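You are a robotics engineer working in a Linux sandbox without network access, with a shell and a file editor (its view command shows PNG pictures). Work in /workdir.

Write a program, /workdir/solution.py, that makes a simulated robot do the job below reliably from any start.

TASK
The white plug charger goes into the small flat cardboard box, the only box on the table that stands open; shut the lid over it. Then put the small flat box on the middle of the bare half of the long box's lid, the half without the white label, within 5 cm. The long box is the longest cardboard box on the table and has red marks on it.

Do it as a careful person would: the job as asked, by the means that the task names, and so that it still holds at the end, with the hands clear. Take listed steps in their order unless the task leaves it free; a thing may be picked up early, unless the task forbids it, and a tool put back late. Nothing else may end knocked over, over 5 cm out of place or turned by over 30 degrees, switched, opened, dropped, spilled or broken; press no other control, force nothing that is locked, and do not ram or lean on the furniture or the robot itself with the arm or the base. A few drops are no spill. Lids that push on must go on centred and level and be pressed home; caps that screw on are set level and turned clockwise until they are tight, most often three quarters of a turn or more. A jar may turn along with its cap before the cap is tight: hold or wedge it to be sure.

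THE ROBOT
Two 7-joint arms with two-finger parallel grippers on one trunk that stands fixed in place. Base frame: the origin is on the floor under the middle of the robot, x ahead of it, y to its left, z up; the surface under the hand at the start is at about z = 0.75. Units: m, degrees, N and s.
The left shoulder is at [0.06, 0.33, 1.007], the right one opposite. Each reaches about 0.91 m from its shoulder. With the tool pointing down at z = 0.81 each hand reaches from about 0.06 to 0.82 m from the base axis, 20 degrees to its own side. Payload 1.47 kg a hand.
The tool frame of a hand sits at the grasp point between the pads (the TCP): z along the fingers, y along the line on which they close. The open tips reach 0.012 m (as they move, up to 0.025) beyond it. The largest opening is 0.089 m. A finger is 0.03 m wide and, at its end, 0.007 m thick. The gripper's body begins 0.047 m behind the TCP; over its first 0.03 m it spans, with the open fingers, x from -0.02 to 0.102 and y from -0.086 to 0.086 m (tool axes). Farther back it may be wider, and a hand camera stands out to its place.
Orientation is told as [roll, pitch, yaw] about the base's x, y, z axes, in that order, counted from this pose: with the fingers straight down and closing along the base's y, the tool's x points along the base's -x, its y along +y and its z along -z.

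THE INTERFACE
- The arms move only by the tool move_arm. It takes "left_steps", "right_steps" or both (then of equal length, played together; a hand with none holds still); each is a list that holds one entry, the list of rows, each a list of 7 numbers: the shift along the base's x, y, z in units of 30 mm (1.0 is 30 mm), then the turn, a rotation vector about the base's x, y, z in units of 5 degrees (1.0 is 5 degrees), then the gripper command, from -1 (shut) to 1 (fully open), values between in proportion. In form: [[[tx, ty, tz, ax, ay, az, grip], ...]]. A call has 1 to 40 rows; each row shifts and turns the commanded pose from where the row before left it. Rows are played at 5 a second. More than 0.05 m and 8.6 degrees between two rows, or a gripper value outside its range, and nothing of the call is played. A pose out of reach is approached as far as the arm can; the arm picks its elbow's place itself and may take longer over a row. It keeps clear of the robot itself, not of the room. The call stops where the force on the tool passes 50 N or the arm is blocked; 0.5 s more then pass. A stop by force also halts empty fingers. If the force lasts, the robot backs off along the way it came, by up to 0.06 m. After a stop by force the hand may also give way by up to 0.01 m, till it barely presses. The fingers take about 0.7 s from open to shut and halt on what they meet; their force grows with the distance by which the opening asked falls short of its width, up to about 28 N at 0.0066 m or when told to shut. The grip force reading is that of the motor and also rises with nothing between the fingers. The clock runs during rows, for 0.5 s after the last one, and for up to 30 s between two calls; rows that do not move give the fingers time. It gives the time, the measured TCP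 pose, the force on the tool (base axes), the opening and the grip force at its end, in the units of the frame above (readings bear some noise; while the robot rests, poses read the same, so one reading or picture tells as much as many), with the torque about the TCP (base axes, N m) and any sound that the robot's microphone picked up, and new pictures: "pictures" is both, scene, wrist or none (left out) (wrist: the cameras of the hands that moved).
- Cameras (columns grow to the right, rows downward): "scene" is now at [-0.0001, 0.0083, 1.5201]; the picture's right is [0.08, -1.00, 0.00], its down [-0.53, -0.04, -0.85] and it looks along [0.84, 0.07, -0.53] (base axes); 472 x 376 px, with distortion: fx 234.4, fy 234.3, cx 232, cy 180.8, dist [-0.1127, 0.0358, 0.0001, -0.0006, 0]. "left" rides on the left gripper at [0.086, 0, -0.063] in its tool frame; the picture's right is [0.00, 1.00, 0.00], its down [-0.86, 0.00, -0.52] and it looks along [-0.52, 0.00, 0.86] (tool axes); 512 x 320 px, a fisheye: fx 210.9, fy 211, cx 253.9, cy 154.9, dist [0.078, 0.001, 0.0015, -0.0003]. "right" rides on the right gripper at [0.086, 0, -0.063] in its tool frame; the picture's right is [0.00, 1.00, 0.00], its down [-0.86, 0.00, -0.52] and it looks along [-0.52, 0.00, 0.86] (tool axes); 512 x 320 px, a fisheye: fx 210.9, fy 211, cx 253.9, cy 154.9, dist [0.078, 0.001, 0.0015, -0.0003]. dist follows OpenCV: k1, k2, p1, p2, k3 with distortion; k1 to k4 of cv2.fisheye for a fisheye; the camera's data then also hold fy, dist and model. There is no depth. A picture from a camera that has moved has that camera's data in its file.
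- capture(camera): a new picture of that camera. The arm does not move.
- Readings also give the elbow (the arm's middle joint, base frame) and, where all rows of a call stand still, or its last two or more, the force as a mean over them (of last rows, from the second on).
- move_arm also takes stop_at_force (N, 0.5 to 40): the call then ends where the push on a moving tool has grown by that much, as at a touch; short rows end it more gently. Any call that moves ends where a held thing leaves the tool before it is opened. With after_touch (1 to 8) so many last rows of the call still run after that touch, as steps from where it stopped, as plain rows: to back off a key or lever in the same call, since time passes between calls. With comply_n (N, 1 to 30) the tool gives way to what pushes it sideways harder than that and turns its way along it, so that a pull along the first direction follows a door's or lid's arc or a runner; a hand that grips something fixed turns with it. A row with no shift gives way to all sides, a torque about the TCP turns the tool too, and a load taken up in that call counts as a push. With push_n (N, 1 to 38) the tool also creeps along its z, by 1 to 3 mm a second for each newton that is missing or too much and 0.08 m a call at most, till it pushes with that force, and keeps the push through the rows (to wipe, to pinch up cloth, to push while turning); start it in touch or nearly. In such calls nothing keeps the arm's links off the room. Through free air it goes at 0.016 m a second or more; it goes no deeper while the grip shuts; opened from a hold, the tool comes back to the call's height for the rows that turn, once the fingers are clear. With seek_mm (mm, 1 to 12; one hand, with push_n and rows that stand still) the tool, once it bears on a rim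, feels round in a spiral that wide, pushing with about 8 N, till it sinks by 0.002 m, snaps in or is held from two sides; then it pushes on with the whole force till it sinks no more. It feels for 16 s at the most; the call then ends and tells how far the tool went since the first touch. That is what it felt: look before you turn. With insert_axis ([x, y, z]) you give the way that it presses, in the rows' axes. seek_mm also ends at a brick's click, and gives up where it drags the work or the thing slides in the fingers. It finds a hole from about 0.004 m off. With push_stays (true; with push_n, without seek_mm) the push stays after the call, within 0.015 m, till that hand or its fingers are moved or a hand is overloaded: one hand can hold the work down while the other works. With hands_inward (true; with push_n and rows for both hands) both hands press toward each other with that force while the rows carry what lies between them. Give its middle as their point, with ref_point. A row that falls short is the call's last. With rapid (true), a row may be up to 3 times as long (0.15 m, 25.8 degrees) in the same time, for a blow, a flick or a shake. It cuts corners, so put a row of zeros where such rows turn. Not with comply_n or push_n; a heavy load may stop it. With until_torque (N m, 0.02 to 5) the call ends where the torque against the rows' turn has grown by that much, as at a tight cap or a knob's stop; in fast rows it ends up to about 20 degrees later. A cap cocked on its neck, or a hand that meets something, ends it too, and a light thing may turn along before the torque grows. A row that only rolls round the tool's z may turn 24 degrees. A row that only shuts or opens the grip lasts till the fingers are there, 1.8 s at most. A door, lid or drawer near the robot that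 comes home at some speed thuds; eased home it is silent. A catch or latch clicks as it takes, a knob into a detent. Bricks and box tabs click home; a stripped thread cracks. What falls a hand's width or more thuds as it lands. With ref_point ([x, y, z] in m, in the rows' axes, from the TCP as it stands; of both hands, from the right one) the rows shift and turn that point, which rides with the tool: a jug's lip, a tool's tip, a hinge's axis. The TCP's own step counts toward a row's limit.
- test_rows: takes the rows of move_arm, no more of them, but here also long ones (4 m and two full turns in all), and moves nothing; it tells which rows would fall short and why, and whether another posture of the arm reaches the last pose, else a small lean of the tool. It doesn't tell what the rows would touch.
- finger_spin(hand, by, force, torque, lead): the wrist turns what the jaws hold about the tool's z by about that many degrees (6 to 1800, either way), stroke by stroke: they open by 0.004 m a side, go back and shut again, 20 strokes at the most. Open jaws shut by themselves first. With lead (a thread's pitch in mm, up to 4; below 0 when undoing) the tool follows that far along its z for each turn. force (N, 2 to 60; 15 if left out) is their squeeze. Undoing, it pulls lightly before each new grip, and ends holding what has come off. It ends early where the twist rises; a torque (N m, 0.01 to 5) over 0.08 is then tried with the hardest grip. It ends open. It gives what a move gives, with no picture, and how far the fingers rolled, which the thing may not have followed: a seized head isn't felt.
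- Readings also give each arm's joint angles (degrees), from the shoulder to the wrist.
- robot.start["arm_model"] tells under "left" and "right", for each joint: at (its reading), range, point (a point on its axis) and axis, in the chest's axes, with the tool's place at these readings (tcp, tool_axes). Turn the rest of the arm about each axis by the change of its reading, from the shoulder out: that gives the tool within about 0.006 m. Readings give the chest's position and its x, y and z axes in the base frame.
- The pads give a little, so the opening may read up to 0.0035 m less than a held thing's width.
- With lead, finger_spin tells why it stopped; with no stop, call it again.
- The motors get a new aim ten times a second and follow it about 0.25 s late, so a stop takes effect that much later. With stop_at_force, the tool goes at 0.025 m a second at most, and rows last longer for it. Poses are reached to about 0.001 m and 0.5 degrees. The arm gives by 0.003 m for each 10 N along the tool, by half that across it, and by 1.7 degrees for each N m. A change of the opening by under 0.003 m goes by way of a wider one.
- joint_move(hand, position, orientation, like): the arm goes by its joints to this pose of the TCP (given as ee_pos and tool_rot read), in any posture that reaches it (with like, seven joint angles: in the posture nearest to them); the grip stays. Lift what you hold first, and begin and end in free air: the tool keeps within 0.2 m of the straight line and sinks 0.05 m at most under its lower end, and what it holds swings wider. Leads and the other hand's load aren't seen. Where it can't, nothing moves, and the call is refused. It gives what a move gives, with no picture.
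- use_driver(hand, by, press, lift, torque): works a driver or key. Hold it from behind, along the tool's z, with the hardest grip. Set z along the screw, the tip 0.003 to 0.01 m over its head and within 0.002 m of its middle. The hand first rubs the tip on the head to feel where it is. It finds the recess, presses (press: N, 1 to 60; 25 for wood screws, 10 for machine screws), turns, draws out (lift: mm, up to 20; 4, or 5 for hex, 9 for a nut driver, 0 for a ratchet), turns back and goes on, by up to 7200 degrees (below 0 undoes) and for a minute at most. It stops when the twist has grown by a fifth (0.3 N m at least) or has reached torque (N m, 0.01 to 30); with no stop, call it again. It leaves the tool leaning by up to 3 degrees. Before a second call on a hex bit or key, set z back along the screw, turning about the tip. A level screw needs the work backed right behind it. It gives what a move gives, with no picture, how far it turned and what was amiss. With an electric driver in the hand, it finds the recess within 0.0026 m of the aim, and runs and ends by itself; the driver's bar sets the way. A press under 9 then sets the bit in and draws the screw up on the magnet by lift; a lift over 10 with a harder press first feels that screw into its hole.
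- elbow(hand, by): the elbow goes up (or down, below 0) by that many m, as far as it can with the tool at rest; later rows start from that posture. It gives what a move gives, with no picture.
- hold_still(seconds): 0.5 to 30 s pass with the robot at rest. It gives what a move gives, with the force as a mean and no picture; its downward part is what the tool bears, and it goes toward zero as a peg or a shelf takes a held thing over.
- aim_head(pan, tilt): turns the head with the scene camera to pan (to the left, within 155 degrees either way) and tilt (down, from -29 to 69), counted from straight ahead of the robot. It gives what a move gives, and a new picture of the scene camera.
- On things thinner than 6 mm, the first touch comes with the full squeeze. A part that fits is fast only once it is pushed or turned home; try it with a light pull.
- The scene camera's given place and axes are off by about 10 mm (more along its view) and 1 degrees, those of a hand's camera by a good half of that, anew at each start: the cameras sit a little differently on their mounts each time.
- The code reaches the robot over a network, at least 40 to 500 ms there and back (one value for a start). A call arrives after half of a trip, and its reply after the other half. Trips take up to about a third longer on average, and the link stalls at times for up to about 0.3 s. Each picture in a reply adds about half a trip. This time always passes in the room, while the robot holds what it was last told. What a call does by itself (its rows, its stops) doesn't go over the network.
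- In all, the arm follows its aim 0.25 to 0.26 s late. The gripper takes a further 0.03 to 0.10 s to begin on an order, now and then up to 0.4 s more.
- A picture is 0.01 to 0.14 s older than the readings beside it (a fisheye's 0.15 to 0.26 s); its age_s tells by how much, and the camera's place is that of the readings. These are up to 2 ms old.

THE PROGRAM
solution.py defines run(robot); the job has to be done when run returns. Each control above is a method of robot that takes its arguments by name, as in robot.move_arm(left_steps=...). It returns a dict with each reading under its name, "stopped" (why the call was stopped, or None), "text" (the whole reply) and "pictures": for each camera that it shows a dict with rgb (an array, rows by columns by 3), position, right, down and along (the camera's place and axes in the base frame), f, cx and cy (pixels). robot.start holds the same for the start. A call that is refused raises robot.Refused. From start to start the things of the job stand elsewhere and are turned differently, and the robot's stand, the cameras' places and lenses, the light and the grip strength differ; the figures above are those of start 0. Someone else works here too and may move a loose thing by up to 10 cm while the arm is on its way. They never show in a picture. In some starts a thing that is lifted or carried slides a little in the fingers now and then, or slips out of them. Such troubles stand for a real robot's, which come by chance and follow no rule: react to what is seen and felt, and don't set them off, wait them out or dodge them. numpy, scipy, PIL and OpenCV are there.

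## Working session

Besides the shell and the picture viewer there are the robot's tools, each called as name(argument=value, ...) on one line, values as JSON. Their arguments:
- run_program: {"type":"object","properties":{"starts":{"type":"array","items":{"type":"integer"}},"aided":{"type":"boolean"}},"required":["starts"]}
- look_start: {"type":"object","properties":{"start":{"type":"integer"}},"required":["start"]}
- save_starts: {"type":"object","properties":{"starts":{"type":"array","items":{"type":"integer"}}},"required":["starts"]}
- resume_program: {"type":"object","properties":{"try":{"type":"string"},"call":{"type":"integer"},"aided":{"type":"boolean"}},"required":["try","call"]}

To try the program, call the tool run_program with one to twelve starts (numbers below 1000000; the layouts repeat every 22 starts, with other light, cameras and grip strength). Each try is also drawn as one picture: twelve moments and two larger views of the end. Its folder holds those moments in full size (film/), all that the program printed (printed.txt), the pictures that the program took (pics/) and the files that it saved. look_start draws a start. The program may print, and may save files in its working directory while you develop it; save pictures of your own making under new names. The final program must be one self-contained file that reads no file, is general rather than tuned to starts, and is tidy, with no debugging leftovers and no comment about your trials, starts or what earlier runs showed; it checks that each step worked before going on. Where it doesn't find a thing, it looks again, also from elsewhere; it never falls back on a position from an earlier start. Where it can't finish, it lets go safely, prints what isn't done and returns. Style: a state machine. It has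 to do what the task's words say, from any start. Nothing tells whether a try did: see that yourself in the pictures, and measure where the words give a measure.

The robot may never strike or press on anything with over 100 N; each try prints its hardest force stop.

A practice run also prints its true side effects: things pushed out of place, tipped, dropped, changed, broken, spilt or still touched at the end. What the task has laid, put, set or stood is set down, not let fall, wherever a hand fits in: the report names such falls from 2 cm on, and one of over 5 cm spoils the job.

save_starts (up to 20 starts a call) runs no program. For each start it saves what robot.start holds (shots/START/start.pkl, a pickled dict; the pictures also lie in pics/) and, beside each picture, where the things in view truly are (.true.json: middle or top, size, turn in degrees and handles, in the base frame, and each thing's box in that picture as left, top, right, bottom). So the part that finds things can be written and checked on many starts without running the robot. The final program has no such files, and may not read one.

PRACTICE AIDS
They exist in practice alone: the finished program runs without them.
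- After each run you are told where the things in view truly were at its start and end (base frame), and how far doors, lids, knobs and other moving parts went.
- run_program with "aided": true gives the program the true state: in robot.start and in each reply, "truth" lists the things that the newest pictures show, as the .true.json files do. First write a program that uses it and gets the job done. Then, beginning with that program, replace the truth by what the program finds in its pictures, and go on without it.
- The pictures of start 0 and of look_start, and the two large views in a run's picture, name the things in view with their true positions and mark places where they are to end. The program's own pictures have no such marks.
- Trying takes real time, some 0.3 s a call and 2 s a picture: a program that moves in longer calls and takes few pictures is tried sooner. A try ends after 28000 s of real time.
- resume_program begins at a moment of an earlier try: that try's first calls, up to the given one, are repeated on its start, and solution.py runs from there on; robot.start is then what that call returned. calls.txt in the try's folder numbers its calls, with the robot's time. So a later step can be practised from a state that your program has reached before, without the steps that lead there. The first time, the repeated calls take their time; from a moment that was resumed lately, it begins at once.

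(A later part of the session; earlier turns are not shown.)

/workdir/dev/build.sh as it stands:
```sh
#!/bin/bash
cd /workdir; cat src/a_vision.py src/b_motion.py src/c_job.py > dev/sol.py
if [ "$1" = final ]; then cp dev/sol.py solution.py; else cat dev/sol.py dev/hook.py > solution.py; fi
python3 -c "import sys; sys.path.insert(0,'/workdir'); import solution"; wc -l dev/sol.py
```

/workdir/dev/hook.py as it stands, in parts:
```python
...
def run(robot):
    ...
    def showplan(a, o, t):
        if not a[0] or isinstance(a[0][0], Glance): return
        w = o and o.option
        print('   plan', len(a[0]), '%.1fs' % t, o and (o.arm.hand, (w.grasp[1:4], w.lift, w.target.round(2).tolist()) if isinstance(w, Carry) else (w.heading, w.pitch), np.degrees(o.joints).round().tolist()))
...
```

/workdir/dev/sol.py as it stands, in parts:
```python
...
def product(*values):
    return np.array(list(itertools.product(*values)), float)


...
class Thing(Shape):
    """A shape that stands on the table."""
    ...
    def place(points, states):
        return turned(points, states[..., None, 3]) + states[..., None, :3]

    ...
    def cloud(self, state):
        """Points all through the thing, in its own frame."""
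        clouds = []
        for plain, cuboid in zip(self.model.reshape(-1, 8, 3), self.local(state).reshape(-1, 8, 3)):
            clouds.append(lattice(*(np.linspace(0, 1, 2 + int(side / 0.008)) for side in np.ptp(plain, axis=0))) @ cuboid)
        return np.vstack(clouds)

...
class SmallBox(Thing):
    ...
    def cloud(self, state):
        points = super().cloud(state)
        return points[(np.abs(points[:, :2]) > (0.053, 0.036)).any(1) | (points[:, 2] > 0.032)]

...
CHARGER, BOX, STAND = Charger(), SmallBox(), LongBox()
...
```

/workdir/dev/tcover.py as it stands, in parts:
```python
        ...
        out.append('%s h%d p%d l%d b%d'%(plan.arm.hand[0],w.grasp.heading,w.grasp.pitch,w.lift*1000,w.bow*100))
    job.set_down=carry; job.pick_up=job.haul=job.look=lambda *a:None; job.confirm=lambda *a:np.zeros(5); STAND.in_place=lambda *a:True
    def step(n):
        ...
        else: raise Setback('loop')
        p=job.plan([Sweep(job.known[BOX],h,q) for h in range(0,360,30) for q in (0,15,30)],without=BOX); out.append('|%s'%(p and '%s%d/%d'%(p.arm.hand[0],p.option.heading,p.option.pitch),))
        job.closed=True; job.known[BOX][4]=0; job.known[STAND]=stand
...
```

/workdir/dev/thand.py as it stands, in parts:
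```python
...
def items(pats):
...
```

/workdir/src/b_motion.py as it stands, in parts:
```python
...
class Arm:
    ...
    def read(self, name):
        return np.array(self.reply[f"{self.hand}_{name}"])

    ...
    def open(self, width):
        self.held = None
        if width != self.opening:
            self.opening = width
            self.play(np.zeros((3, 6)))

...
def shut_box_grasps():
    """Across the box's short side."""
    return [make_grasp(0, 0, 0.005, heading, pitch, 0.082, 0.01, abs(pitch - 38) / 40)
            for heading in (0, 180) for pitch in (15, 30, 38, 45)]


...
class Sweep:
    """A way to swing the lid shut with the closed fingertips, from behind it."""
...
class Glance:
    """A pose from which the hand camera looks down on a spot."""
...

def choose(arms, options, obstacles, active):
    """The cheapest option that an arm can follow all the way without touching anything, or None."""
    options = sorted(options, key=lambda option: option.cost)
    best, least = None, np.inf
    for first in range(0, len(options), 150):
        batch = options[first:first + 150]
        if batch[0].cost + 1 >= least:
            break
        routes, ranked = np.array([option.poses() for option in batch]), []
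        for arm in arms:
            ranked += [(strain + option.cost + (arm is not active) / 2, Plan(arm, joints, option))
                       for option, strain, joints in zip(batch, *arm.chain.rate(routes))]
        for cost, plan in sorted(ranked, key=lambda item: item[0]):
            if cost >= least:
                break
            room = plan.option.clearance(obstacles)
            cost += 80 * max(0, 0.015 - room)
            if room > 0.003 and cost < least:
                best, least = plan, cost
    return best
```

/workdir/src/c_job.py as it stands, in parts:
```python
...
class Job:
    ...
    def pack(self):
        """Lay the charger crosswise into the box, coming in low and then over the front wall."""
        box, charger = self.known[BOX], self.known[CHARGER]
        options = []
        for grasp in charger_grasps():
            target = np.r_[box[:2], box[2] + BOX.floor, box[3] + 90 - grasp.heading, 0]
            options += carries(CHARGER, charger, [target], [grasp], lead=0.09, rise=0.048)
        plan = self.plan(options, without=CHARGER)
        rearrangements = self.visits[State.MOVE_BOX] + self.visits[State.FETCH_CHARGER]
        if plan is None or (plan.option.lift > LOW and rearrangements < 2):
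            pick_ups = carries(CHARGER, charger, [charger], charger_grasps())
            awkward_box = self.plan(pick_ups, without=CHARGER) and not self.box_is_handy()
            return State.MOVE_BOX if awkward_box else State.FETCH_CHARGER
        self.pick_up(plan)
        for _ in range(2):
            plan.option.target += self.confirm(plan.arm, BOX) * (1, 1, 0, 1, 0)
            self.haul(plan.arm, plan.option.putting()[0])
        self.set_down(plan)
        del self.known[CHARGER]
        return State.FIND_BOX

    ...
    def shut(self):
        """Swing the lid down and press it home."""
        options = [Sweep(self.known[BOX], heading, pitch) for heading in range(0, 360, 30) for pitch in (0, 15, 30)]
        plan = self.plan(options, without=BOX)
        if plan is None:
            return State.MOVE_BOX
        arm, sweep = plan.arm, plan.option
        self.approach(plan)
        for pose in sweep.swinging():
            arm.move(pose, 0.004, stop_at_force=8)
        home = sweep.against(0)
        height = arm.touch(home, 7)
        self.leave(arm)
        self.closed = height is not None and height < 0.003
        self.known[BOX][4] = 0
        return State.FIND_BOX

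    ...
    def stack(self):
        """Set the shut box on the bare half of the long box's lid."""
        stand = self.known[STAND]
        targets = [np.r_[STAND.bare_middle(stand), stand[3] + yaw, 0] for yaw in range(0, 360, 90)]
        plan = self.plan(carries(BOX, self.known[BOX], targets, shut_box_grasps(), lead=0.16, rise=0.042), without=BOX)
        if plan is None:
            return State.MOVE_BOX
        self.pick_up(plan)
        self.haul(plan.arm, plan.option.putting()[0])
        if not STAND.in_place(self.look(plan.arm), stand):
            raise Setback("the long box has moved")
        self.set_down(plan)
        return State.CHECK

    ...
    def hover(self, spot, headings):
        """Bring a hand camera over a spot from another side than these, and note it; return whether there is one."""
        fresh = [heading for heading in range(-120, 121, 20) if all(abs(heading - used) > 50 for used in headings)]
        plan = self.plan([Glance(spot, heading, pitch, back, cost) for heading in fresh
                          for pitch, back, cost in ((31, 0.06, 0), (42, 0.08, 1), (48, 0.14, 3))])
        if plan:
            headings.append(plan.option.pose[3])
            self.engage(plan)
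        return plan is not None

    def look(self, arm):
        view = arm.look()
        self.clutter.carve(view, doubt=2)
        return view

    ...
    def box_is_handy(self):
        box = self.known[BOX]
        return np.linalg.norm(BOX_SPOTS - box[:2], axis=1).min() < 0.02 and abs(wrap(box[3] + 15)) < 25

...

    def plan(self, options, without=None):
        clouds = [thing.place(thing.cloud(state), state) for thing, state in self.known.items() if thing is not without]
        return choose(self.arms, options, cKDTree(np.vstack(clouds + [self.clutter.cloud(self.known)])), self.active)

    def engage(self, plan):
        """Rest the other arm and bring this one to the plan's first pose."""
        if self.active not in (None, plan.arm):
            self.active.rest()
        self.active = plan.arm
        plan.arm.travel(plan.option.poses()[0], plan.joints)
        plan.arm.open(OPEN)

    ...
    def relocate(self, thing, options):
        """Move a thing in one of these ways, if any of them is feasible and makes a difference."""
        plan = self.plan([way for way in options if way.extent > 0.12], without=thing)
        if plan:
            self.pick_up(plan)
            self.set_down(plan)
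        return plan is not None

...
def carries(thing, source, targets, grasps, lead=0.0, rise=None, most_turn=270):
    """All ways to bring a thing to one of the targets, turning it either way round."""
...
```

```bash
cd /workdir && python3 - <<'E'
def rep(a,b):
    global s
    assert s.count(a)==1,a
    s=s.replace(a,b)
s=open('src/c_job.py').read()
rep(s[s.index("    def plan(self, options, without=None):"):s.index("    def engage(self, plan):")],'''    def plan(self, thing, options):
        """The best way to handle a thing, or None; where only clutter is in the way, look round the thing first."""
        others = [other.place(other.cloud(state), state) for other, state in self.known.items() if other is not thing]
        plan = choose(self.arms, options, self.active, *others, self.clutter.cloud(self.known))
        if plan is None and choose(self.arms, options, self.active, *others):
            self.look_round(self.known[thing])
            plan = choose(self.arms, options, self.active, *others, self.clutter.cloud(self.known))
        return plan

''')
rep('''        plan = self.plan([Glance(spot, heading, pitch, back, cost) for heading in fresh
                          for pitch, back, cost in ((31, 0.06, 0), (42, 0.08, 1), (48, 0.14, 3))])
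''','''        stances = ((31, 0.06, 0), (42, 0.08, 1), (48, 0.14, 3))
        plan = choose(self.arms, [Glance(spot, heading, *stance) for heading in fresh for stance in stances], self.active)
''')
rep('''    def look(self, arm):''','''    def look_round(self, state):
        """Look into the corners that a thing hides."""
        for spot in Thing.place(product((-0.08, 0.08), (-0.08, 0.08), (0,)), state):
            if self.hover(spot, []):
                self.look(self.active)

    def look(self, arm):''')
rep("self.plan(options, without=CHARGER)","self.plan(CHARGER, options)")
rep("self.plan(pick_ups, without=CHARGER) and not self.box_is_handy()","not self.box_is_handy() and self.plan(CHARGER, pick_ups)")
rep("self.plan(options, without=BOX)","self.plan(BOX, options)")
rep("self.plan(carries(BOX, self.known[BOX], targets, shut_box_grasps(), lead=0.16, rise=0.042), without=BOX)","self.plan(BOX, carries(BOX, self.known[BOX], targets, shut_box_grasps(), lead=0.16, rise=0.042))")
rep("self.plan([way for way in options if way.extent > 0.12], without=thing)","self.plan(thing, [way for way in options if way.extent > 0.12])")
open('src/c_job.py','w').write(s)
s=open('src/b_motion.py').read()
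rep('''def choose(arms, options, obstacles, active):
    """The cheapest option that an arm can follow all the way without touching anything, or None."""
''','''def choose(arms, options, active, *clouds):
    """The cheapest option that an arm can follow all the way without touching the clouds of points, or None."""
    obstacles = cKDTree(np.vstack([np.empty((0, 3)), *clouds]))
''')
open('src/b_motion.py','w').write(s)
s=open('dev/hook.py').read()
rep("if not a[0] or isinstance(a[0][0], Glance): return","a = a[1:]")
open('dev/hook.py','w').write(s)
s=open('dev/tcover.py').read()
rep("job.plan([Sweep(job.known[BOX],h,q) for h in range(0,360,30) for q in (0,15,30)],without=BOX)","job.plan(BOX,[Sweep(job.known[BOX],h,q) for h in range(0,360,30) for q in (0,15,30)])")
rep("job.pick_up=job.haul","job.look_round=lambda *a:out.append('ROUND'); job.pick_up=job.haul")
open('dev/tcover.py','w').write(s)
E
dev/build.sh; cd dev; OMP_NUM_THREADS=1 python3 tcover.py 0 11 | cut -c1-150
```

```text
1235 dev/sol.py
0 |pack |move_ r h0 p25 l8 b0 |pack r h180 p35 l8 b0 |l270/0 |stack l h0 p38 l8 b0 6s
1 |pack l h180 p35 l8 b0 |l270/0 |stack l h0 p38 l8 b0 4s
2 |pack r h0 p35 l8 b0 |r90/15 |stack l h0 p38 l8 b0 3s
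3 |pack ROUND |fetch r h270 p10 l8 b0 |pack |move_ r h0 p10 l8 b0 |pack r h0 p35 l8 b0 |l270/0 |stack l h0 p30 l8 b0 11s
4 |pack |move_ l h180 p10 l8 b0 |pack r h180 p35 l8 b0 |r90/0 |stack l h0 p30 l8 b0 6s
5 |pack |move_ r h180 p10 l8 b0 |pack r h180 p35 l8 b9 |r90/0 |stack l h0 p30 l8 b0 5s
6 |pack |fetch r h270 p10 l8 b0 |pack r h0 p35 l8 b0 |r90/0 |stack l h0 p30 l8 b0 3s
7 |pack |move_ l h180 p10 l8 b0 |pack r h0 p35 l8 b0 |r90/0 |stack l h0 p30 l8 b0 4s
8 |pack |move_ r h0 p10 l8 b0 |pack r h0 p35 l8 b0 |r90/0 |stack l h0 p30 l8 b0 5s
9 |pack r h0 p35 l8 b0 |r90/0 |stack l h0 p30 l8 b0 2s
10 |pack |move_ r h0 p10 l8 b0 |pack r h0 p35 l8 b0 |r90/0 |stack l h0 p30 l8 b0 4s
```

run_program(starts=[67,44,10,24,29,47], aided=true)

```text
start 67: the program ran to its end; ended at 188 s after 81 calls; force stops 0; side effects: none; picture: runs/027_start67/film.png
truly, at the start (base frame, m): plug charger middle [0.725, -0.1, 0.762], turned 180.0 degrees; small flat box top [0.544, 0.089, 0.753], turned 4.0 degrees; small flat box lid middle [0.541, 0.131, 0.828], turned to 95.0 degrees (shut 0.0, open 170.0); small flat box middle [0.544, 0.089, 0.767], turned 4.0 degrees; bare front half of the long box lid top [0.881, 0.163, 0.831], turned -95.0 degrees; free end of the full spare tape roll middle [0.424, 0.539, 0.984], turned to 0.0 degrees (shut -10.0, open 178.0); packing tape roll middle [0.75, -0.434, 0.774], turned -90.0 degrees; free end of the packing tape roll middle [0.731, -0.375, 0.774], turned to 0.0 degrees (shut -10.0, open 178.0)
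truly, at the end (base frame, m): small flat box top [0.887, 0.16, 0.834], turned -5.0 degrees; small flat box lid middle [0.886, 0.157, 0.865], turned to 0.0 degrees (shut 0.0, open 170.0); small flat box middle [0.887, 0.16, 0.848], turned -5.0 degrees; bare front half of the long box lid top [0.88, 0.163, 0.831], turned -95.0 degrees; free end of the full spare tape roll middle [0.424, 0.539, 0.984], turned to 0.0 degrees (shut -10.0, open 178.0); full spare tape roll middle [0.41, 0.6, 0.984], turned -90.0 degrees; twelve volt two amp adapter box lid middle [0.2, 0.614, 1.008], turned to -0.0 degrees (shut 0.0, open 170.0); twelve volt two amp adapter box middle [0.2, 0.61, 0.984], turned -87.0 degrees
truly, parts that move: small flat box lid turns from 0 (shut) to 170 (open) degrees: 95 at the start, -0 to 95 on the way, 0 at the end; free end of the full spare tape roll turns from -10 (shut) to 178 (open) degrees: 0 at the start, 0 to 0 on the way, 0 at the end; free end of the packing tape roll turns from -10 (shut) to 178 (open) degrees: 0 at the start, 0 to 0 on the way, 0 at the end; twelve volt two amp adapter box lid turns from 0 (shut) to 170 (open) degrees: -0 at the start, -0 to -0 on the way, -0 at the end; gashed adapter box lid turns from 0 (shut) to 170 (open) degrees: -0 at the start, -0 to -0 on the way, -0 at the end; flat adapter box lid turns from 0 (shut) to 170 (open) degrees: -0 at the start, -0 to -0 on the way, -0 at the end; long box lid turns from 0 (shut) to 170 (open) degrees: -0 at the start, -0 to -0 on the way, -0 at the end; small carton left end flap turns from 0 (shut) to 170 (open) degrees: 0 at the start, 0 to 0 on the way, 0 at the end
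The job is done.

start 44: the program ran to its end; ended at 306 s after 118 calls; force stops 0; side effects: none; picture: runs/027_start44/film.png
truly, at the start (base frame, m): plug charger middle [0.839, -0.347, 0.762], turned 135.0 degrees; small flat box lid middle [0.687, -0.092, 0.828], turned to 95.0 degrees (shut 0.0, open 170.0); small flat box middle [0.729, -0.095, 0.767], turned 85.0 degrees; bare front half of the long box lid top [0.881, 0.163, 0.831], turned -95.0 degrees; free end of the full spare tape roll middle [0.424, 0.539, 0.984], turned to 0.0 degrees (shut -10.0, open 178.0)
truly, at the end (base frame, m): small flat box top [0.887, 0.162, 0.834], turned -4.0 degrees; small flat box lid middle [0.887, 0.159, 0.865], turned to 0.0 degrees (shut 0.0, open 170.0); small flat box middle [0.887, 0.162, 0.848], turned -4.0 degrees; bare front half of the long box lid top [0.882, 0.163, 0.831], turned -95.0 degrees; free end of the full spare tape roll middle [0.424, 0.539, 0.984], turned to 0.0 degrees (shut -10.0, open 178.0); full spare tape roll middle [0.41, 0.6, 0.984], turned -90.0 degrees; twelve volt two amp adapter box lid middle [0.2, 0.614, 1.008], turned to -0.0 degrees (shut 0.0, open 170.0); twelve volt two amp adapter box middle [0.2, 0.61, 0.984], turned -87.0 degrees
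truly, parts that move: small flat box lid turns from 0 (shut) to 170 (open) degrees: 95 at the start, -0 to 95.1 on the way, 0 at the end; free end of the full spare tape roll turns from -10 (shut) to 178 (open) degrees: 0 at the start, 0 to 0 on the way, 0 at the end; twelve volt two amp adapter box lid turns from 0 (shut) to 170 (open) degrees: -0 at the start, -0 to -0 on the way, -0 at the end; gashed adapter box lid turns from 0 (shut) to 170 (open) degrees: -0 at the start, -0 to -0 on the way, -0 at the end; flat adapter box lid turns from 0 (shut) to 170 (open) degrees: -0 at the start, -0 to -0 on the way, -0 at the end; long box lid turns from 0 (shut) to 170 (open) degrees: -0 at the start, -0 to -0 on the way, -0 at the end; free end of the packing tape roll turns from -10 (shut) to 178 (open) degrees: 0 at the start, 0 to 0 on the way, 0 at the end; small carton left end flap turns from 0 (shut) to 170 (open) degrees: 0 at the start, 0 to 0 on the way, 0 at the end
PACK: the charger is no longer in sight
The job is done.

start 10: the program ran to its end; ended at 254 s after 96 calls; force stops 0; side effects: none; picture: runs/027_start10/film.png
truly, at the start (base frame, m): plug charger middle [0.804, -0.285, 0.762], turned 57.0 degrees; small flat box top [0.523, -0.204, 0.753], turned -90.0 degrees; small flat box lid middle [0.566, -0.204, 0.828], turned to 95.0 degrees (shut 0.0, open 170.0); small flat box middle [0.523, -0.204, 0.767], turned -90.0 degrees; bare front half of the long box lid top [0.881, 0.163, 0.831], turned -95.0 degrees
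truly, at the end (base frame, m): small flat box top [0.886, 0.162, 0.834], turned -4.0 degrees; small flat box lid middle [0.886, 0.159, 0.865], turned to 0.1 degrees (shut 0.0, open 170.0); small flat box middle [0.886, 0.162, 0.848], turned -4.0 degrees; bare front half of the long box lid top [0.881, 0.163, 0.831], turned -95.0 degrees; free end of the full spare tape roll middle [0.424, 0.539, 0.984], turned to 0.0 degrees (shut -10.0, open 178.0); full spare tape roll middle [0.41, 0.6, 0.984], turned -90.0 degrees; twelve volt two amp adapter box lid middle [0.2, 0.614, 1.008], turned to -0.0 degrees (shut 0.0, open 170.0); twelve volt two amp adapter box middle [0.2, 0.61, 0.984], turned -87.0 degrees
truly, parts that move: small flat box lid turns from 0 (shut) to 170 (open) degrees: 95 at the start, -0 to 95 on the way, 0.1 at the end; free end of the full spare tape roll turns from -10 (shut) to 178 (open) degrees: 0 at the start, 0 to 0 on the way, 0 at the end; twelve volt two amp adapter box lid turns from 0 (shut) to 170 (open) degrees: -0 at the start, -0 to -0 on the way, -0 at the end; free end of the packing tape roll turns from -10 (shut) to 178 (open) degrees: 0 at the start, 0 to 0 on the way, 0 at the end; gashed adapter box lid turns from 0 (shut) to 170 (open) degrees: -0 at the start, -0 to -0 on the way, -0 at the end; flat adapter box lid turns from 0 (shut) to 170 (open) degrees: -0 at the start, -0 to -0 on the way, -0 at the end; long box lid turns from 0 (shut) to 170 (open) degrees: -0 at the start, -0 to -0 on the way, -0 at the end; small carton back long flap turns from 0 (shut) to 170 (open) degrees: 0 at the start, 0 to 0 on the way, 0 at the end
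The job is done.

start 24: the program ran to its end; ended at 187 s after 73 calls; force stops 0; side effects: none; picture: runs/027_start24/film.png
truly, at the start (base frame, m): plug charger middle [0.572, -0.284, 0.762], turned 113.0 degrees; small flat box top [0.655, -0.026, 0.753], turned 5.0 degrees; small flat box lid middle [0.651, 0.016, 0.828], turned to 95.0 degrees (shut 0.0, open 170.0); small flat box middle [0.655, -0.026, 0.767], turned 5.0 degrees; bare front half of the long box lid top [0.831, 0.163, 0.831], turned -95.0 degrees; free end of the full spare tape roll middle [0.374, 0.539, 0.984], turned to 0.0 degrees (shut -10.0, open 178.0); full spare tape roll middle [0.36, 0.6, 0.984], turned -90.0 degrees
truly, at the end (base frame, m): small flat box top [0.838, 0.162, 0.834], turned -4.0 degrees; small flat box lid middle [0.838, 0.158, 0.865], turned to 0.1 degrees (shut 0.0, open 170.0); small flat box middle [0.838, 0.162, 0.848], turned -4.0 degrees; bare front half of the long box lid top [0.832, 0.163, 0.831], turned -95.0 degrees; free end of the full spare tape roll middle [0.374, 0.539, 0.984], turned to 0.0 degrees (shut -10.0, open 178.0); full spare tape roll middle [0.36, 0.6, 0.984], turned -90.0 degrees
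truly, parts that move: small flat box lid turns from 0 (shut) to 170 (open) degrees: 95 at the start, -0 to 95 on the way, 0.1 at the end; free end of the full spare tape roll turns from -10 (shut) to 178 (open) degrees: 0 at the start, 0 to 0 on the way, 0 at the end; gashed adapter box lid turns from 0 (shut) to 170 (open) degrees: -0 at the start, -0 to -0 on the way, -0 at the end; flat adapter box lid turns from 0 (shut) to 170 (open) degrees: -0 at the start, -0 to -0 on the way, -0 at the end; long box lid turns from 0 (shut) to 170 (open) degrees: -0 at the start, -0 to -0 on the way, -0 at the end; free end of the packing tape roll turns from -10 (shut) to 178 (open) degrees: 0 at the start, 0 to 0 on the way, 0 at the end; small carton back long flap turns from 0 (shut) to 170 (open) degrees: 0 at the start, 0 to 0 on the way, 0 at the end; small carton left end flap turns from 0 (shut) to 170 (open) degrees: 0 at the start, 0 to 0 on the way, 0 at the end
The job is done.

start 29: the program ran to its end; ended at 280 s after 115 calls; force stops 0; side effects: none; picture: runs/027_start29/film.png
truly, at the start (base frame, m): plug charger middle [0.602, -0.331, 0.762], turned 14.0 degrees; small flat box top [0.648, 0.096, 0.753], turned 179.0 degrees; small flat box lid middle [0.647, 0.053, 0.828], turned to 95.0 degrees (shut 0.0, open 170.0); small flat box middle [0.648, 0.096, 0.767], turned 179.0 degrees; bare front half of the long box lid top [0.831, 0.213, 0.831], turned -95.0 degrees; long box lid middle [0.896, 0.204, 0.829], turned to -0.0 degrees (shut 0.0, open 170.0); long box middle [0.896, 0.207, 0.789], turned -95.0 degrees
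truly, at the end (base frame, m): small flat box top [0.836, 0.211, 0.834], turned -5.0 degrees; small flat box lid middle [0.836, 0.208, 0.865], turned to -0.0 degrees (shut 0.0, open 170.0); small flat box middle [0.836, 0.211, 0.848], turned -5.0 degrees; bare front half of the long box lid top [0.831, 0.213, 0.831], turned -95.0 degrees; free end of the full spare tape roll middle [0.374, 0.589, 0.984], turned to 0.0 degrees (shut -10.0, open 178.0); full spare tape roll middle [0.36, 0.65, 0.984], turned -90.0 degrees
truly, parts that move: small flat box lid turns from 0 (shut) to 170 (open) degrees: 95 at the start, -0 to 95 on the way, -0 at the end; long box lid turns from 0 (shut) to 170 (open) degrees: -0 at the start, -0 to -0 on the way, -0 at the end; free end of the full spare tape roll turns from -10 (shut) to 178 (open) degrees: 0 at the start, 0 to 0 on the way, 0 at the end; flat adapter box lid turns from 0 (shut) to 170 (open) degrees: -0 at the start, -0 to -0 on the way, -0 at the end; gashed adapter box lid turns from 0 (shut) to 170 (open) degrees: -0 at the start, -0 to -0 on the way, -0 at the end; small carton left end flap turns from 0 (shut) to 170 (open) degrees: 0 at the start, 0 to 0 on the way, 0 at the end; free end of the packing tape roll turns from -10 (shut) to 178 (open) degrees: 0 at the start, 0 to 0 on the way, 0 at the end; small carton back long flap turns from 0 (shut) to 170 (open) degrees: 0 at the start, 0 to 0 on the way, 0 at the end
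MOVE_BOX: the small box has moved
The job is done.

start 47: the program ran to its end; ended at 303 s after 114 calls; force stops 0; side effects: none; picture: runs/027_start47/film.png
truly, at the start (base frame, m): plug charger middle [0.729, -0.067, 0.762], turned 79.0 degrees; small flat box top [0.55, 0.13, 0.753], turned 87.0 degrees; small flat box lid middle [0.508, 0.132, 0.828], turned to 95.0 degrees (shut 0.0, open 170.0); small flat box middle [0.55, 0.13, 0.767], turned 87.0 degrees; bare front half of the long box lid top [0.881, 0.163, 0.831], turned -95.0 degrees; free end of the full spare tape roll middle [0.424, 0.539, 0.984], turned to 0.0 degrees (shut -10.0, open 178.0); full spare tape roll middle [0.41, 0.6, 0.984], turned -90.0 degrees; twelve volt two amp adapter box middle [0.2, 0.61, 0.984], turned -87.0 degrees; free end of the packing tape roll middle [0.731, -0.327, 0.774], turned to 0.0 degrees (shut -10.0, open 178.0)
truly, at the end (base frame, m): small flat box top [0.883, 0.162, 0.834], turned -5.0 degrees; small flat box lid middle [0.883, 0.159, 0.865], turned to 0.1 degrees (shut 0.0, open 170.0); small flat box middle [0.883, 0.162, 0.848], turned -5.0 degrees; bare front half of the long box lid top [0.881, 0.163, 0.831], turned -95.0 degrees; free end of the full spare tape roll middle [0.424, 0.539, 0.984], turned to 0.0 degrees (shut -10.0, open 178.0); full spare tape roll middle [0.41, 0.6, 0.984], turned -90.0 degrees; twelve volt two amp adapter box middle [0.2, 0.61, 0.984], turned -87.0 degrees
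truly, parts that move: small flat box lid turns from 0 (shut) to 170 (open) degrees: 95 at the start, -0 to 95 on the way, 0.1 at the end; free end of the full spare tape roll turns from -10 (shut) to 178 (open) degrees: 0 at the start, 0 to 0 on the way, 0 at the end; free end of the packing tape roll turns from -10 (shut) to 178 (open) degrees: 0 at the start, 0 to 0 on the way, 0 at the end; gashed adapter box lid turns from 0 (shut) to 170 (open) degrees: -0 at the start, -0 to -0 on the way, -0 at the end; flat adapter box lid turns from 0 (shut) to 170 (open) degrees: -0 at the start, -0 to -0 on the way, -0 at the end; long box lid turns from 0 (shut) to 170 (open) degrees: -0 at the start, -0 to -0 on the way, -0 at the end; small carton left end flap turns from 0 (shut) to 170 (open) degrees: 0 at the start, 0 to 0 on the way, 0 at the end; small carton back long flap turns from 0 (shut) to 170 (open) degrees: 0 at the start, 0 to 0 on the way, 0 at the end
MOVE_BOX: the small box has moved
The job is done.
```

```bash
cd /workdir; ls; wc -l src/*.py; cat dev/build.sh; cat src/a_vision.py
```

```text
dev
pics
runs
shots
solution.py
src
start0
  434 src/a_vision.py
  453 src/b_motion.py
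  348 src/c_job.py
 1235 total
#!/bin/bash
cd /workdir; cat src/a_vision.py src/b_motion.py src/c_job.py > dev/sol.py
if [ "$1" = final ]; then cp dev/sol.py solution.py; else cat dev/sol.py dev/hook.py > solution.py; fi
python3 -c "import sys; sys.path.insert(0,'/workdir'); import solution"; wc -l dev/sol.py
"""Pack the charger into the small flat box, shut its lid and set the box on the long box.

Lengths are in m and angles in degrees, in the robot's base frame.
A thing's state is (x, y, z of its underside, yaw, form); the form is the small box's lid angle,
or which way up the charger is.
A hand's pose is (x, y, z, heading, pitch): the hand camera's side faces the heading, the jaws
close across it, and with a positive pitch the fingers point down and along the heading.
"""
import itertools
from collections import Counter, namedtuple
from contextlib import suppress
from enum import Enum, auto

import cv2
import numpy as np
from scipy import ndimage
from scipy.linalg import block_diag
from scipy.optimize import least_squares
from scipy.spatial import cKDTree
from scipy.spatial.transform import Rotation

TABLE = 0.75


# ---------------------------------------------------------------- geometry

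def wrap(angle):
    return (angle + 180) % 360 - 180


def turned(points, angle, plane=(0, 1)):
    """Turn points by an angle, or by as many angles, from one axis toward another."""
    i, j = plane
    cos, sin = np.cos(np.radians(angle)), np.sin(np.radians(angle))
    out = np.asarray(points, float) + np.zeros(np.shape(angle) + (1,))
    out[..., i], out[..., j] = cos * out[..., i] - sin * out[..., j], sin * out[..., i] + cos * out[..., j]
    return out


def product(*values):
    return np.array(list(itertools.product(*values)), float)


def correlation(samples, pattern):
    samples, pattern = samples - samples.mean(-1, keepdims=True), pattern - pattern.mean()
    return samples @ pattern / (np.linalg.norm(samples, axis=-1) * np.linalg.norm(pattern) + 1e-9)


def lattice(x, y, z):
    """Weights that blend a cuboid's eight corners into points at these fractions of its sides."""
    fractions = product(x, y, z)[:, None]
    return np.where(product((0, 1), (0, 1), (0, 1)), fractions, 1 - fractions).prod(2)


# ---------------------------------------------------------------- pictures

class View:
    """A picture with its lens, and with the bare wooden table told apart from all else."""

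    def __init__(self, picture, offset=np.zeros(3)):
        self.lens = picture
        self.axes = np.array([picture["right"], picture["down"], picture["along"]])
        self.position = picture["position"] + offset @ self.axes
        rgb = picture["rgb"].astype(np.float32)
        self.yellow = rgb[..., 0] - rgb[..., 2]
        level = np.log(cv2.GaussianBlur(rgb, (0, 0), 0.7) + 6)
        tint = level[..., 1:] - level[..., :1]
        tint -= np.median(tint[tint[..., 1] <= max(-0.7, tint[..., 1].min())], axis=0)
        self.pale, self.red = tint[..., 1], tint[..., 1] / 4 - tint[..., 0]
        tape = (self.pale < 0.4) & (self.red < -0.15)
        self.bare = ndimage.binary_opening((self.pale < 0.4) & ~tape)
        self.bright = level[..., 1] - np.median(level[..., 1][self.bare] if self.bare.any() else 0)
        inward, outward = ndimage.distance_transform_edt(~self.bare), ndimage.distance_transform_edt(self.bare)
        self.depth = np.where(self.bare, 0.5 - outward, inward - 0.5)
        self.depth[ndimage.binary_opening(tape)] = -9

    def project(self, points):
        x, y, z = np.moveaxis((points - self.position) @ self.axes.T, -1, 0)
        k = self.lens["dist"]
        radius = np.hypot(x, y) + 1e-9
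        if self.lens["model"] == "fisheye":
            angle = np.arctan2(radius, z)
            terms = (k[3], k[2], k[1], k[0], 1)
        else:
            angle = radius / np.maximum(z, 0.01)
            terms = (k[4], k[1], k[0], 1)
        scale = angle * np.polyval(terms, angle ** 2) / radius
        return np.stack([self.lens["f"] * x * scale + self.lens["cx"],
                         self.lens["fy"] * y * scale + self.lens["cy"]], -1)

    @staticmethod
    def sample(image, pixels, outside=0.0):
        return ndimage.map_coordinates(image, [pixels[..., 1], pixels[..., 0]], order=1, cval=outside)

    def at(self, image, points):
        return self.sample(image, self.project(points))

    def cover(self, points):
        """How deep, in m, points lie within whatever hides the table; negative over bare table."""
        pixels = self.sample(self.depth, self.project(points), outside=99.0)
        return pixels * np.linalg.norm(points - self.position, axis=-1) / self.lens["f"]

    def outline(self, corners, parts):
        """Sample the joint silhouette of convex parts: blends of their corners, and outward normals."""
        along = corners.mean(0) - self.position
        along /= np.linalg.norm(along)
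        right = np.cross(self.axes[1], along)
        local = (corners - self.position) @ np.array([right, np.cross(along, right), along]).T
        flat = (local[:, :2] / local[:, 2:]).astype(np.float32)
        hulls = [part[cv2.convexHull(flat[part], returnPoints=False).ravel()] for part in parts]
        pixels, unit = self.project(corners), np.eye(len(corners))
        blends, onward = [], []
        for hull in hulls:
            for i, j in zip(hull, np.roll(hull, -1)):
                count = max(1, round(np.linalg.norm(pixels[i] - pixels[j]) / 2))
                blends += [unit[i] + (unit[j] - unit[i]) * (n + 0.5) / count for n in range(count)]
                onward += [corners[j] - corners[i]] * count
        blends = np.array(blends)
        spots = (lambda p: p[:, :2] / p[:, 2:])(blends @ local)
        points = blends @ corners
        keep = self.sample(np.ones_like(self.depth), self.project(points)) > 0
        for hull in hulls:
            keep &= [cv2.pointPolygonTest(flat[hull], tuple(spot), True) < 0.1 / self.lens["f"] for spot in spots]
        tangent = self.project(points + 0.01 * np.array(onward)) - self.project(points)
        tangent /= np.linalg.norm(tangent, axis=1, keepdims=True) + 1e-12
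        return blends[keep], (tangent[:, ::-1] * [1, -1])[keep]

    def edges(self, pixels, normals, reach):
        """Along each normal, the offset of the sharpest step onto the table, and whether it is a clear one."""
        offsets = np.arange(-reach - 2, reach + 2.01, 0.5)
        profile = self.sample(self.yellow, pixels[:, None] + offsets[:, None] * normals[:, None], np.nan)
        step = np.nan_to_num(profile[:, 6:] + profile[:, 5:-1] - profile[:, 1:-5] - profile[:, :-6])
        rows, peak = np.arange(len(step)), step[:, 1:-1].argmax(1) + 1
        before, top, after = (step[rows, peak + n] for n in (-1, 0, 1))
        fine = np.clip((before - after) / np.minimum(before - 2 * top + after, -1e-6), -2, 2) / 4
        return offsets[peak + 3] + fine, top > 0.5 * np.fmax(profile[rows, peak + 6], 20)


# ---------------------------------------------------------------- shapes

class Shape:
    """A thing made of convex parts, each of them the hull of a few cuboids."""

    spacing, inset = 0.02, 0.0

    def __init__(self, *parts):
        self.model = np.vstack([product(*cuboid) for part in parts for cuboid in part])
        self.parts = np.split(np.arange(len(self.model)), np.cumsum([8 * len(part) for part in parts])[:-1])
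        ends, ribs = (0, 1), []
        for cuboid in self.model.reshape(-1, 8, 3):
            x, y, z = [(np.arange(n) + 0.5) / n for n in np.round(np.ptp(cuboid, axis=0) / self.spacing)]
            ribs.append(np.vstack([lattice(*sides) for sides in ((x, ends, ends), (ends, y, ends), (ends, ends, z))
                                   if min(map(len, sides))]))
        self.ribs = block_diag(*ribs)

    def corners(self, states):
        raise NotImplementedError

    def likeness(self, view, states):
        """What the colours add to a match."""
        return 0.0

    def match(self, view, states, tolerance):
        """Reward the edges that run along the table's border, and punish those that lie on bare table."""
        cover = (view.cover(self.ribs @ self.corners(states)) - self.inset) / tolerance
        return (np.exp(-cover ** 2) - 3 * np.clip(-cover - 1, 0, 1)).mean(-1) + self.likeness(view, states)

    def search(self, view, states, spread, tolerance):
        """Improve the best state of each neighbourhood by ever smaller random steps; the best comes first."""
        score = np.concatenate([self.match(view, some, tolerance) for some in np.array_split(states, 20)])
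        states = states[np.argsort(-score)]
        leaders = np.unique(states // (5 * spread + 1e-9) * (spread > 0), axis=0, return_index=True)[1]
        states = states[np.sort(leaders)[:120]]
        blur = 1.2 * np.linalg.norm(self.corners(states[0]).mean(0) - view.position) / view.lens["f"]
        random = np.random.default_rng(0)
        for shrink in (1, 0.7, 0.5, 0.35):
            trials = states[:, None] + shrink * spread * random.normal(size=(len(states), 24, len(spread)))
            trials[:, 0] = states
            score = self.match(view, trials, max(shrink * tolerance, blur))
            states = trials[np.arange(len(states)), score.argmax(1)]
        return states[np.argsort(-score.max(1))]

    def fit(self, view, state):
        """Draw the silhouette onto the picture's edges; return the state and the share that they confirm."""
        change = np.zeros(len(state))
        for reach in (6, 3, 2):
            corners = self.corners(state + change * self.slack)
            blends, normals = view.outline(corners, self.parts)
            pixels = view.project(blends @ corners)
            offsets, clear = view.edges(pixels, normals, reach)
            if clear.sum() < 15:
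                return state, 0.0
            targets = pixels + offsets[:, None] * normals

            def misses(change):
                pixels = view.project(blends @ self.corners(state + change * self.slack))
                return np.r_[((pixels - targets) * normals).sum(1)[clear], change]

            result = least_squares(misses, change, loss="soft_l1", f_scale=0.5, max_nfev=12, x_scale="jac")
            change = result.x
        return state + change * self.slack, np.sum(np.abs(result.fun[:clear.sum()]) < 1.2) / len(clear)


class Thing(Shape):
    """A shape that stands on the table."""

    slack = np.array([0.02, 0.02, 1e-5, 20, 1e-3])
    forms = (0,)
    enough, near = 0.6, 0.13

    def local(self, states):
        return self.model

    @staticmethod
    def place(points, states):
        return turned(points, states[..., None, 3]) + states[..., None, :3]

    def corners(self, states):
        return self.place(self.local(states), states)

    def bounds(self, state):
        return np.array([self.local(state).min(0), self.local(state).max(0)])

    def cloud(self, state):
        """Points all through the thing, in its own frame."""
        clouds = []
        for plain, cuboid in zip(self.model.reshape(-1, 8, 3), self.local(state).reshape(-1, 8, 3)):
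            clouds.append(lattice(*(np.linspace(0, 1, 2 + int(side / 0.008)) for side in np.ptp(plain, axis=0))) @ cuboid)
        return np.vstack(clouds)

    def well_seen(self, view, state):
        """Whether the picture was taken from so nearly overhead that it can be trusted."""
        return np.linalg.norm(state[:2] - view.position[:2]) < self.near

    def sightings(self, view, places, form, count):
        """The likeliest states at these places, with the share of each one's outline that is confirmed."""
        cover = view.cover(places + (0, 0, 0.015))
        places = places[(cover > 0) & (cover < self.model.max() + 0.04)]
        if len(places) < 3:
            return []
        states = np.array([(*place, yaw, form) for place in places for yaw in range(0, 360, 15)])
        distinct = []
        for state in self.search(view, states, np.array([0.006, 0.006, 0, 6, 0]), 0.012):
            if all(np.linalg.norm(state[:2] - other[:2]) > 0.05 or abs(wrap(state[3] - other[3])) > 45
                   for other in distinct):
                distinct.append(state)
        return [self.fit(view, state) for state in distinct[:count]]

    def guesses(self, view, form):
        """Rough states, the likeliest first, from a picture of the whole table."""
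        places = product(np.arange(0.3, 1.05, 0.0125), np.arange(-0.7, 0.45, 0.0125), (TABLE,))
        found = self.sightings(view, places, form, 12)
        found.sort(key=lambda item: -item[1] - self.match(view, item[0], 0.012))
        distinct = []
        for state, _ in found:
            if all(np.linalg.norm(state[:2] - other[:2]) > 0.1 for other in distinct):
                distinct.append(state)
        return distinct[:3]

    def locate(self, view, guess, leniency=0.0):
        """The thing's exact state near a guess, from a hand camera's picture, or None."""
        found = [self.fit(view, guess)]
        if found[0][1] < self.enough + 0.2 or self.likeness(view, found[0][0]) < -0.05:
            span = np.arange(-0.16, 0.161, 0.01)
            places = product(span + guess[0], span + guess[1], (TABLE,))
            found += [item for form in self.forms for item in self.sightings(view, places, form, 6)]
        found = [(share + self.likeness(view, state), state) for state, share in found
                 if share >= self.enough - leniency and self.likeness(view, state) > -0.1]
        return max(found, key=lambda item: item[0])[1] if found else None


class Charger(Thing):
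    """The white plug charger: flat with its prongs toward +x, or on its side or its back with its thin way along y."""

    name = "charger"
    forms = FLAT, ON_SIDE, ON_BACK = 0, 1, 2
    slack = np.array([0.02, 0.02, 1e-5, 20, 1e-5])
    enough, sag = 0.7, 0.009
    spacing, inset = 0.012, 0.004

    def __init__(self):
        super().__init__([((-0.0317, 0.0124), (-0.0139, 0.0139), (0.0046, 0.0205)),
                          ((-0.0271, 0.0078), (-0.0185, 0.0185), (0.0046, 0.0205)),
                          ((-0.0271, 0.0078), (-0.0139, 0.0139), (0.0, 0.0251))],
                         [((0.0104, 0.0303), (0.0071, 0.0119), (0.0096, 0.0144))],
                         [((0.0104, 0.0303), (-0.0119, -0.0071), (0.0096, 0.0144))])
        x, y, z = self.model.T
        self.models = np.array([self.model, np.c_[x, z - 0.0125, y + 0.0185], np.c_[y, z - 0.0125, x + 0.0317]])
        self.tops = np.array([product((-0.02, 0.0), (-0.007, 0.007), (0.022,)),
                              product((-0.02, 0.0), (-0.004, 0.004), (0.034,)),
                              product((-0.002, 0.002), (-0.006, 0.006), (0.041,))])

    def local(self, states):
        return self.models[np.rint(states[..., 4]).astype(int)]

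    def likeness(self, view, states):
        top = self.place(self.tops[np.rint(states[..., 4]).astype(int)], states)
        pale, bright = view.at(view.pale, top).mean(-1), view.at(view.bright, top).mean(-1)
        return np.minimum(pale - 1.0, 0) + np.minimum(bright, 0)


class SmallBox(Thing):
    """The small flat box: long along x and hinged at +y, with a tuck flap on its lid."""

    name = "small box"
    forms = (95, 65, 35, 0)
    hinge = np.array([0, 0.0393, 0.0329])
    sticker = np.array([0.017, 0.0225, 0.035])
    floor, sag = 0.003, 0.027
    slack = np.array([0.02, 0.02, 1e-5, 20, 10])

    def __init__(self):
        super().__init__([((-0.0577, 0.0577), (-0.0414, 0.0414), (0.0, 0.0318))],
                         [((-0.0583, 0.0583), (-0.0816, 0.0), (-0.001, 0.001))],
                         [((-0.0485, 0.0485), (-0.0773, -0.0753), (-0.0154, 0.0))])

    def local(self, states):
        lid = turned(self.model[8:], -np.maximum(states[..., None, 4], 0), (1, 2)) + self.hinge
        return np.concatenate([np.broadcast_to(self.model[:8], lid.shape[:-2] + (8, 3)), lid], -2)

    def cloud(self, state):
        points = super().cloud(state)
        return points[(np.abs(points[:, :2]) > (0.053, 0.036)).any(1) | (points[:, 2] > 0.032)]

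    def well_seen(self, view, state):
        behind_lid = state[4] > 45 and turned(view.position - state[:3], -state[3])[1] > 0.055
        return super().well_seen(view, state) and not behind_lid

    def filled(self, view, state):
        """Whether the open box shows a bright patch of the charger's size, with three sharp sides at least."""
        poses = product(np.arange(-0.039, 0.04, 0.003), np.arange(-0.021, 0.022, 0.003), (0.025,), range(0, 180, 15))
        sides = np.vstack([turned(product((1,), (-0.5, 0, 0.5), (0,)), turn) for turn in range(0, 360, 90)])
        rings = [self.place(sides * (0.022 + margin, 0.0185 + margin, 0), poses) for margin in (-0.005, 0.005)]
        inner, outer = (view.at(view.bright, self.place(ring, state)) for ring in rings)
        steps = np.sort((inner - outer).reshape(len(poses), 4, -1).mean(-1))
        return steps[:, 1].max() > 0.75

    def likeness(self, view, states):
        top = self.place(product((-0.035, 0, 0.035), (-0.02, 0.02), (0.03,)), states)
        backward = (view.at(view.pale, self.place(self.sticker[None], states))[..., 0] < 1.6) & (states[..., 4] < 15)
        return np.minimum(np.median(view.at(view.pale, top), axis=-1) - 0.45, 0) - 0.08 * backward

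    def stray(self, view, state):
        """How far the shut box lies from this state, told by the blue sticker on its lid."""
        span = np.arange(-0.1, 0.1, 0.002)
        level = product(span, span, self.sticker[2:])
        blue = level[view.at(view.pale, self.place(level, state)) > 1.85]
        if len(blue) < 20:
            return np.inf
        return np.linalg.norm(np.median(blue, axis=0) - self.sticker)


class LongBox(Thing):
    """The long box, known by its lid: a white label toward +x, and red marks across the bare half."""

    name = "long box"
    enough, near = 0.72, 0.25
    length, height = 0.254, 0.081

    def __init__(self):
        super().__init__([((-self.length / 2, self.length / 2), (-0.0505, 0.0505), (0.0, self.height))])
        self.lid = product(np.arange(-0.12, 0.121, 0.008), np.arange(-0.044, 0.045, 0.011), (self.height,))
        x, y, _ = self.lid.T
        self.label = (np.abs(x - 0.068) < 0.042) & (y > -0.036)
        self.bare_half = x < 0.02
        self.marks = ((np.abs(x + 0.042 + 0.2 * y) < 0.008) & (y < 0.01) | (np.abs(x + 0.036) < 0.012) & (y > 0.038))

    def match(self, view, states, tolerance=None):
        pixels = view.project(self.place(self.lid, states))
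        label = correlation(view.sample(view.pale, pixels), self.label)
        marks = correlation(view.sample(view.red, pixels[..., self.bare_half, :]), self.marks[self.bare_half])
        return (label + marks) / 2

    def fit(self, view, state):
        nearby = state + product((-0.01, 0, 0.01), (-0.01, 0, 0.01), (0,), (-3, 0, 3), (0,))
        state = self.search(view, nearby, np.array([0.003, 0.003, 0, 1.5, 0]), 0.0)[0]
        return state, self.match(view, state)

    def in_place(self, view, state):
        """Whether the label still shows where it should, with the bare half hidden."""
        pale = view.sample(view.pale, view.project(self.place(self.lid, state)), np.nan)
        seen = np.isfinite(pale) & (self.lid[:, 0] > -0.01)
        return seen.sum() < 60 or correlation(pale[seen], self.label[seen]) > 0.7

    def bare_middle(self, state):
        return self.place(np.array([[-self.length / 4, 0, self.height]]), state)[0]


class Fingers(Shape):
    """The pads of an open gripper; the state is how far they seem shifted from where the arm holds them."""

    spacing = 0.008
    slack = np.full(3, 0.02)

    def __init__(self, position, rotation, width):
        super().__init__(*([((-0.0148, 0.015), (side * width / 2, side * (width / 2 + 0.0075)), (-0.026, 0.0097))]
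                           for side in (-1, 1)))
        self.model = self.model @ rotation.T + position

    def corners(self, states):
        return self.model + states[..., None, :]


class Clutter:
    """What may stand on the table: all space over it through which no picture has shown bare table."""

    cell, levels = 0.005, np.arange(0.005, 0.08, 0.01)

    def __init__(self):
        self.x, self.y = np.meshgrid(np.arange(0.3, 1.1, self.cell), np.arange(-0.75, 0.5, self.cell), indexing="ij")
        self.count = np.full(self.x.shape, len(self.levels))

    def carve(self, view, doubt):
        """Clear what this picture sees through, short of so many pixels round everything in it."""
        bare = ndimage.binary_erosion(view.bare, iterations=doubt).astype(np.float32)
        for index, level in enumerate(self.levels):
            left = self.count > index
            points = np.c_[self.x[left], self.y[left], np.full(left.sum(), TABLE + level)]
            self.count[left] = np.where(view.at(bare, points) > 0.5, index, self.count[left])

    def cloud(self, known):
        """Points on the clutter's surface, leaving out the places of the known things."""
        count = self.count.copy()
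        for thing, state in known.items():
            local = turned(np.dstack([self.x, self.y]) - state[:2], -state[3])
            low, high = thing.bounds(state)[:, :2]
            count[((local > low - 0.012) & (local < high + 0.012)).all(-1)] = 0
        lowest = np.minimum(ndimage.minimum_filter(count, 3), count - 1)
        skins = [(lowest <= index) & (index < count) for index in range(len(self.levels))]
        return np.vstack([np.c_[self.x[skin], self.y[skin], np.full(skin.sum(), TABLE + level + 0.005)]
                          for skin, level in zip(skins, self.levels)])


CHARGER, BOX, STAND = Charger(), SmallBox(), LongBox()
```

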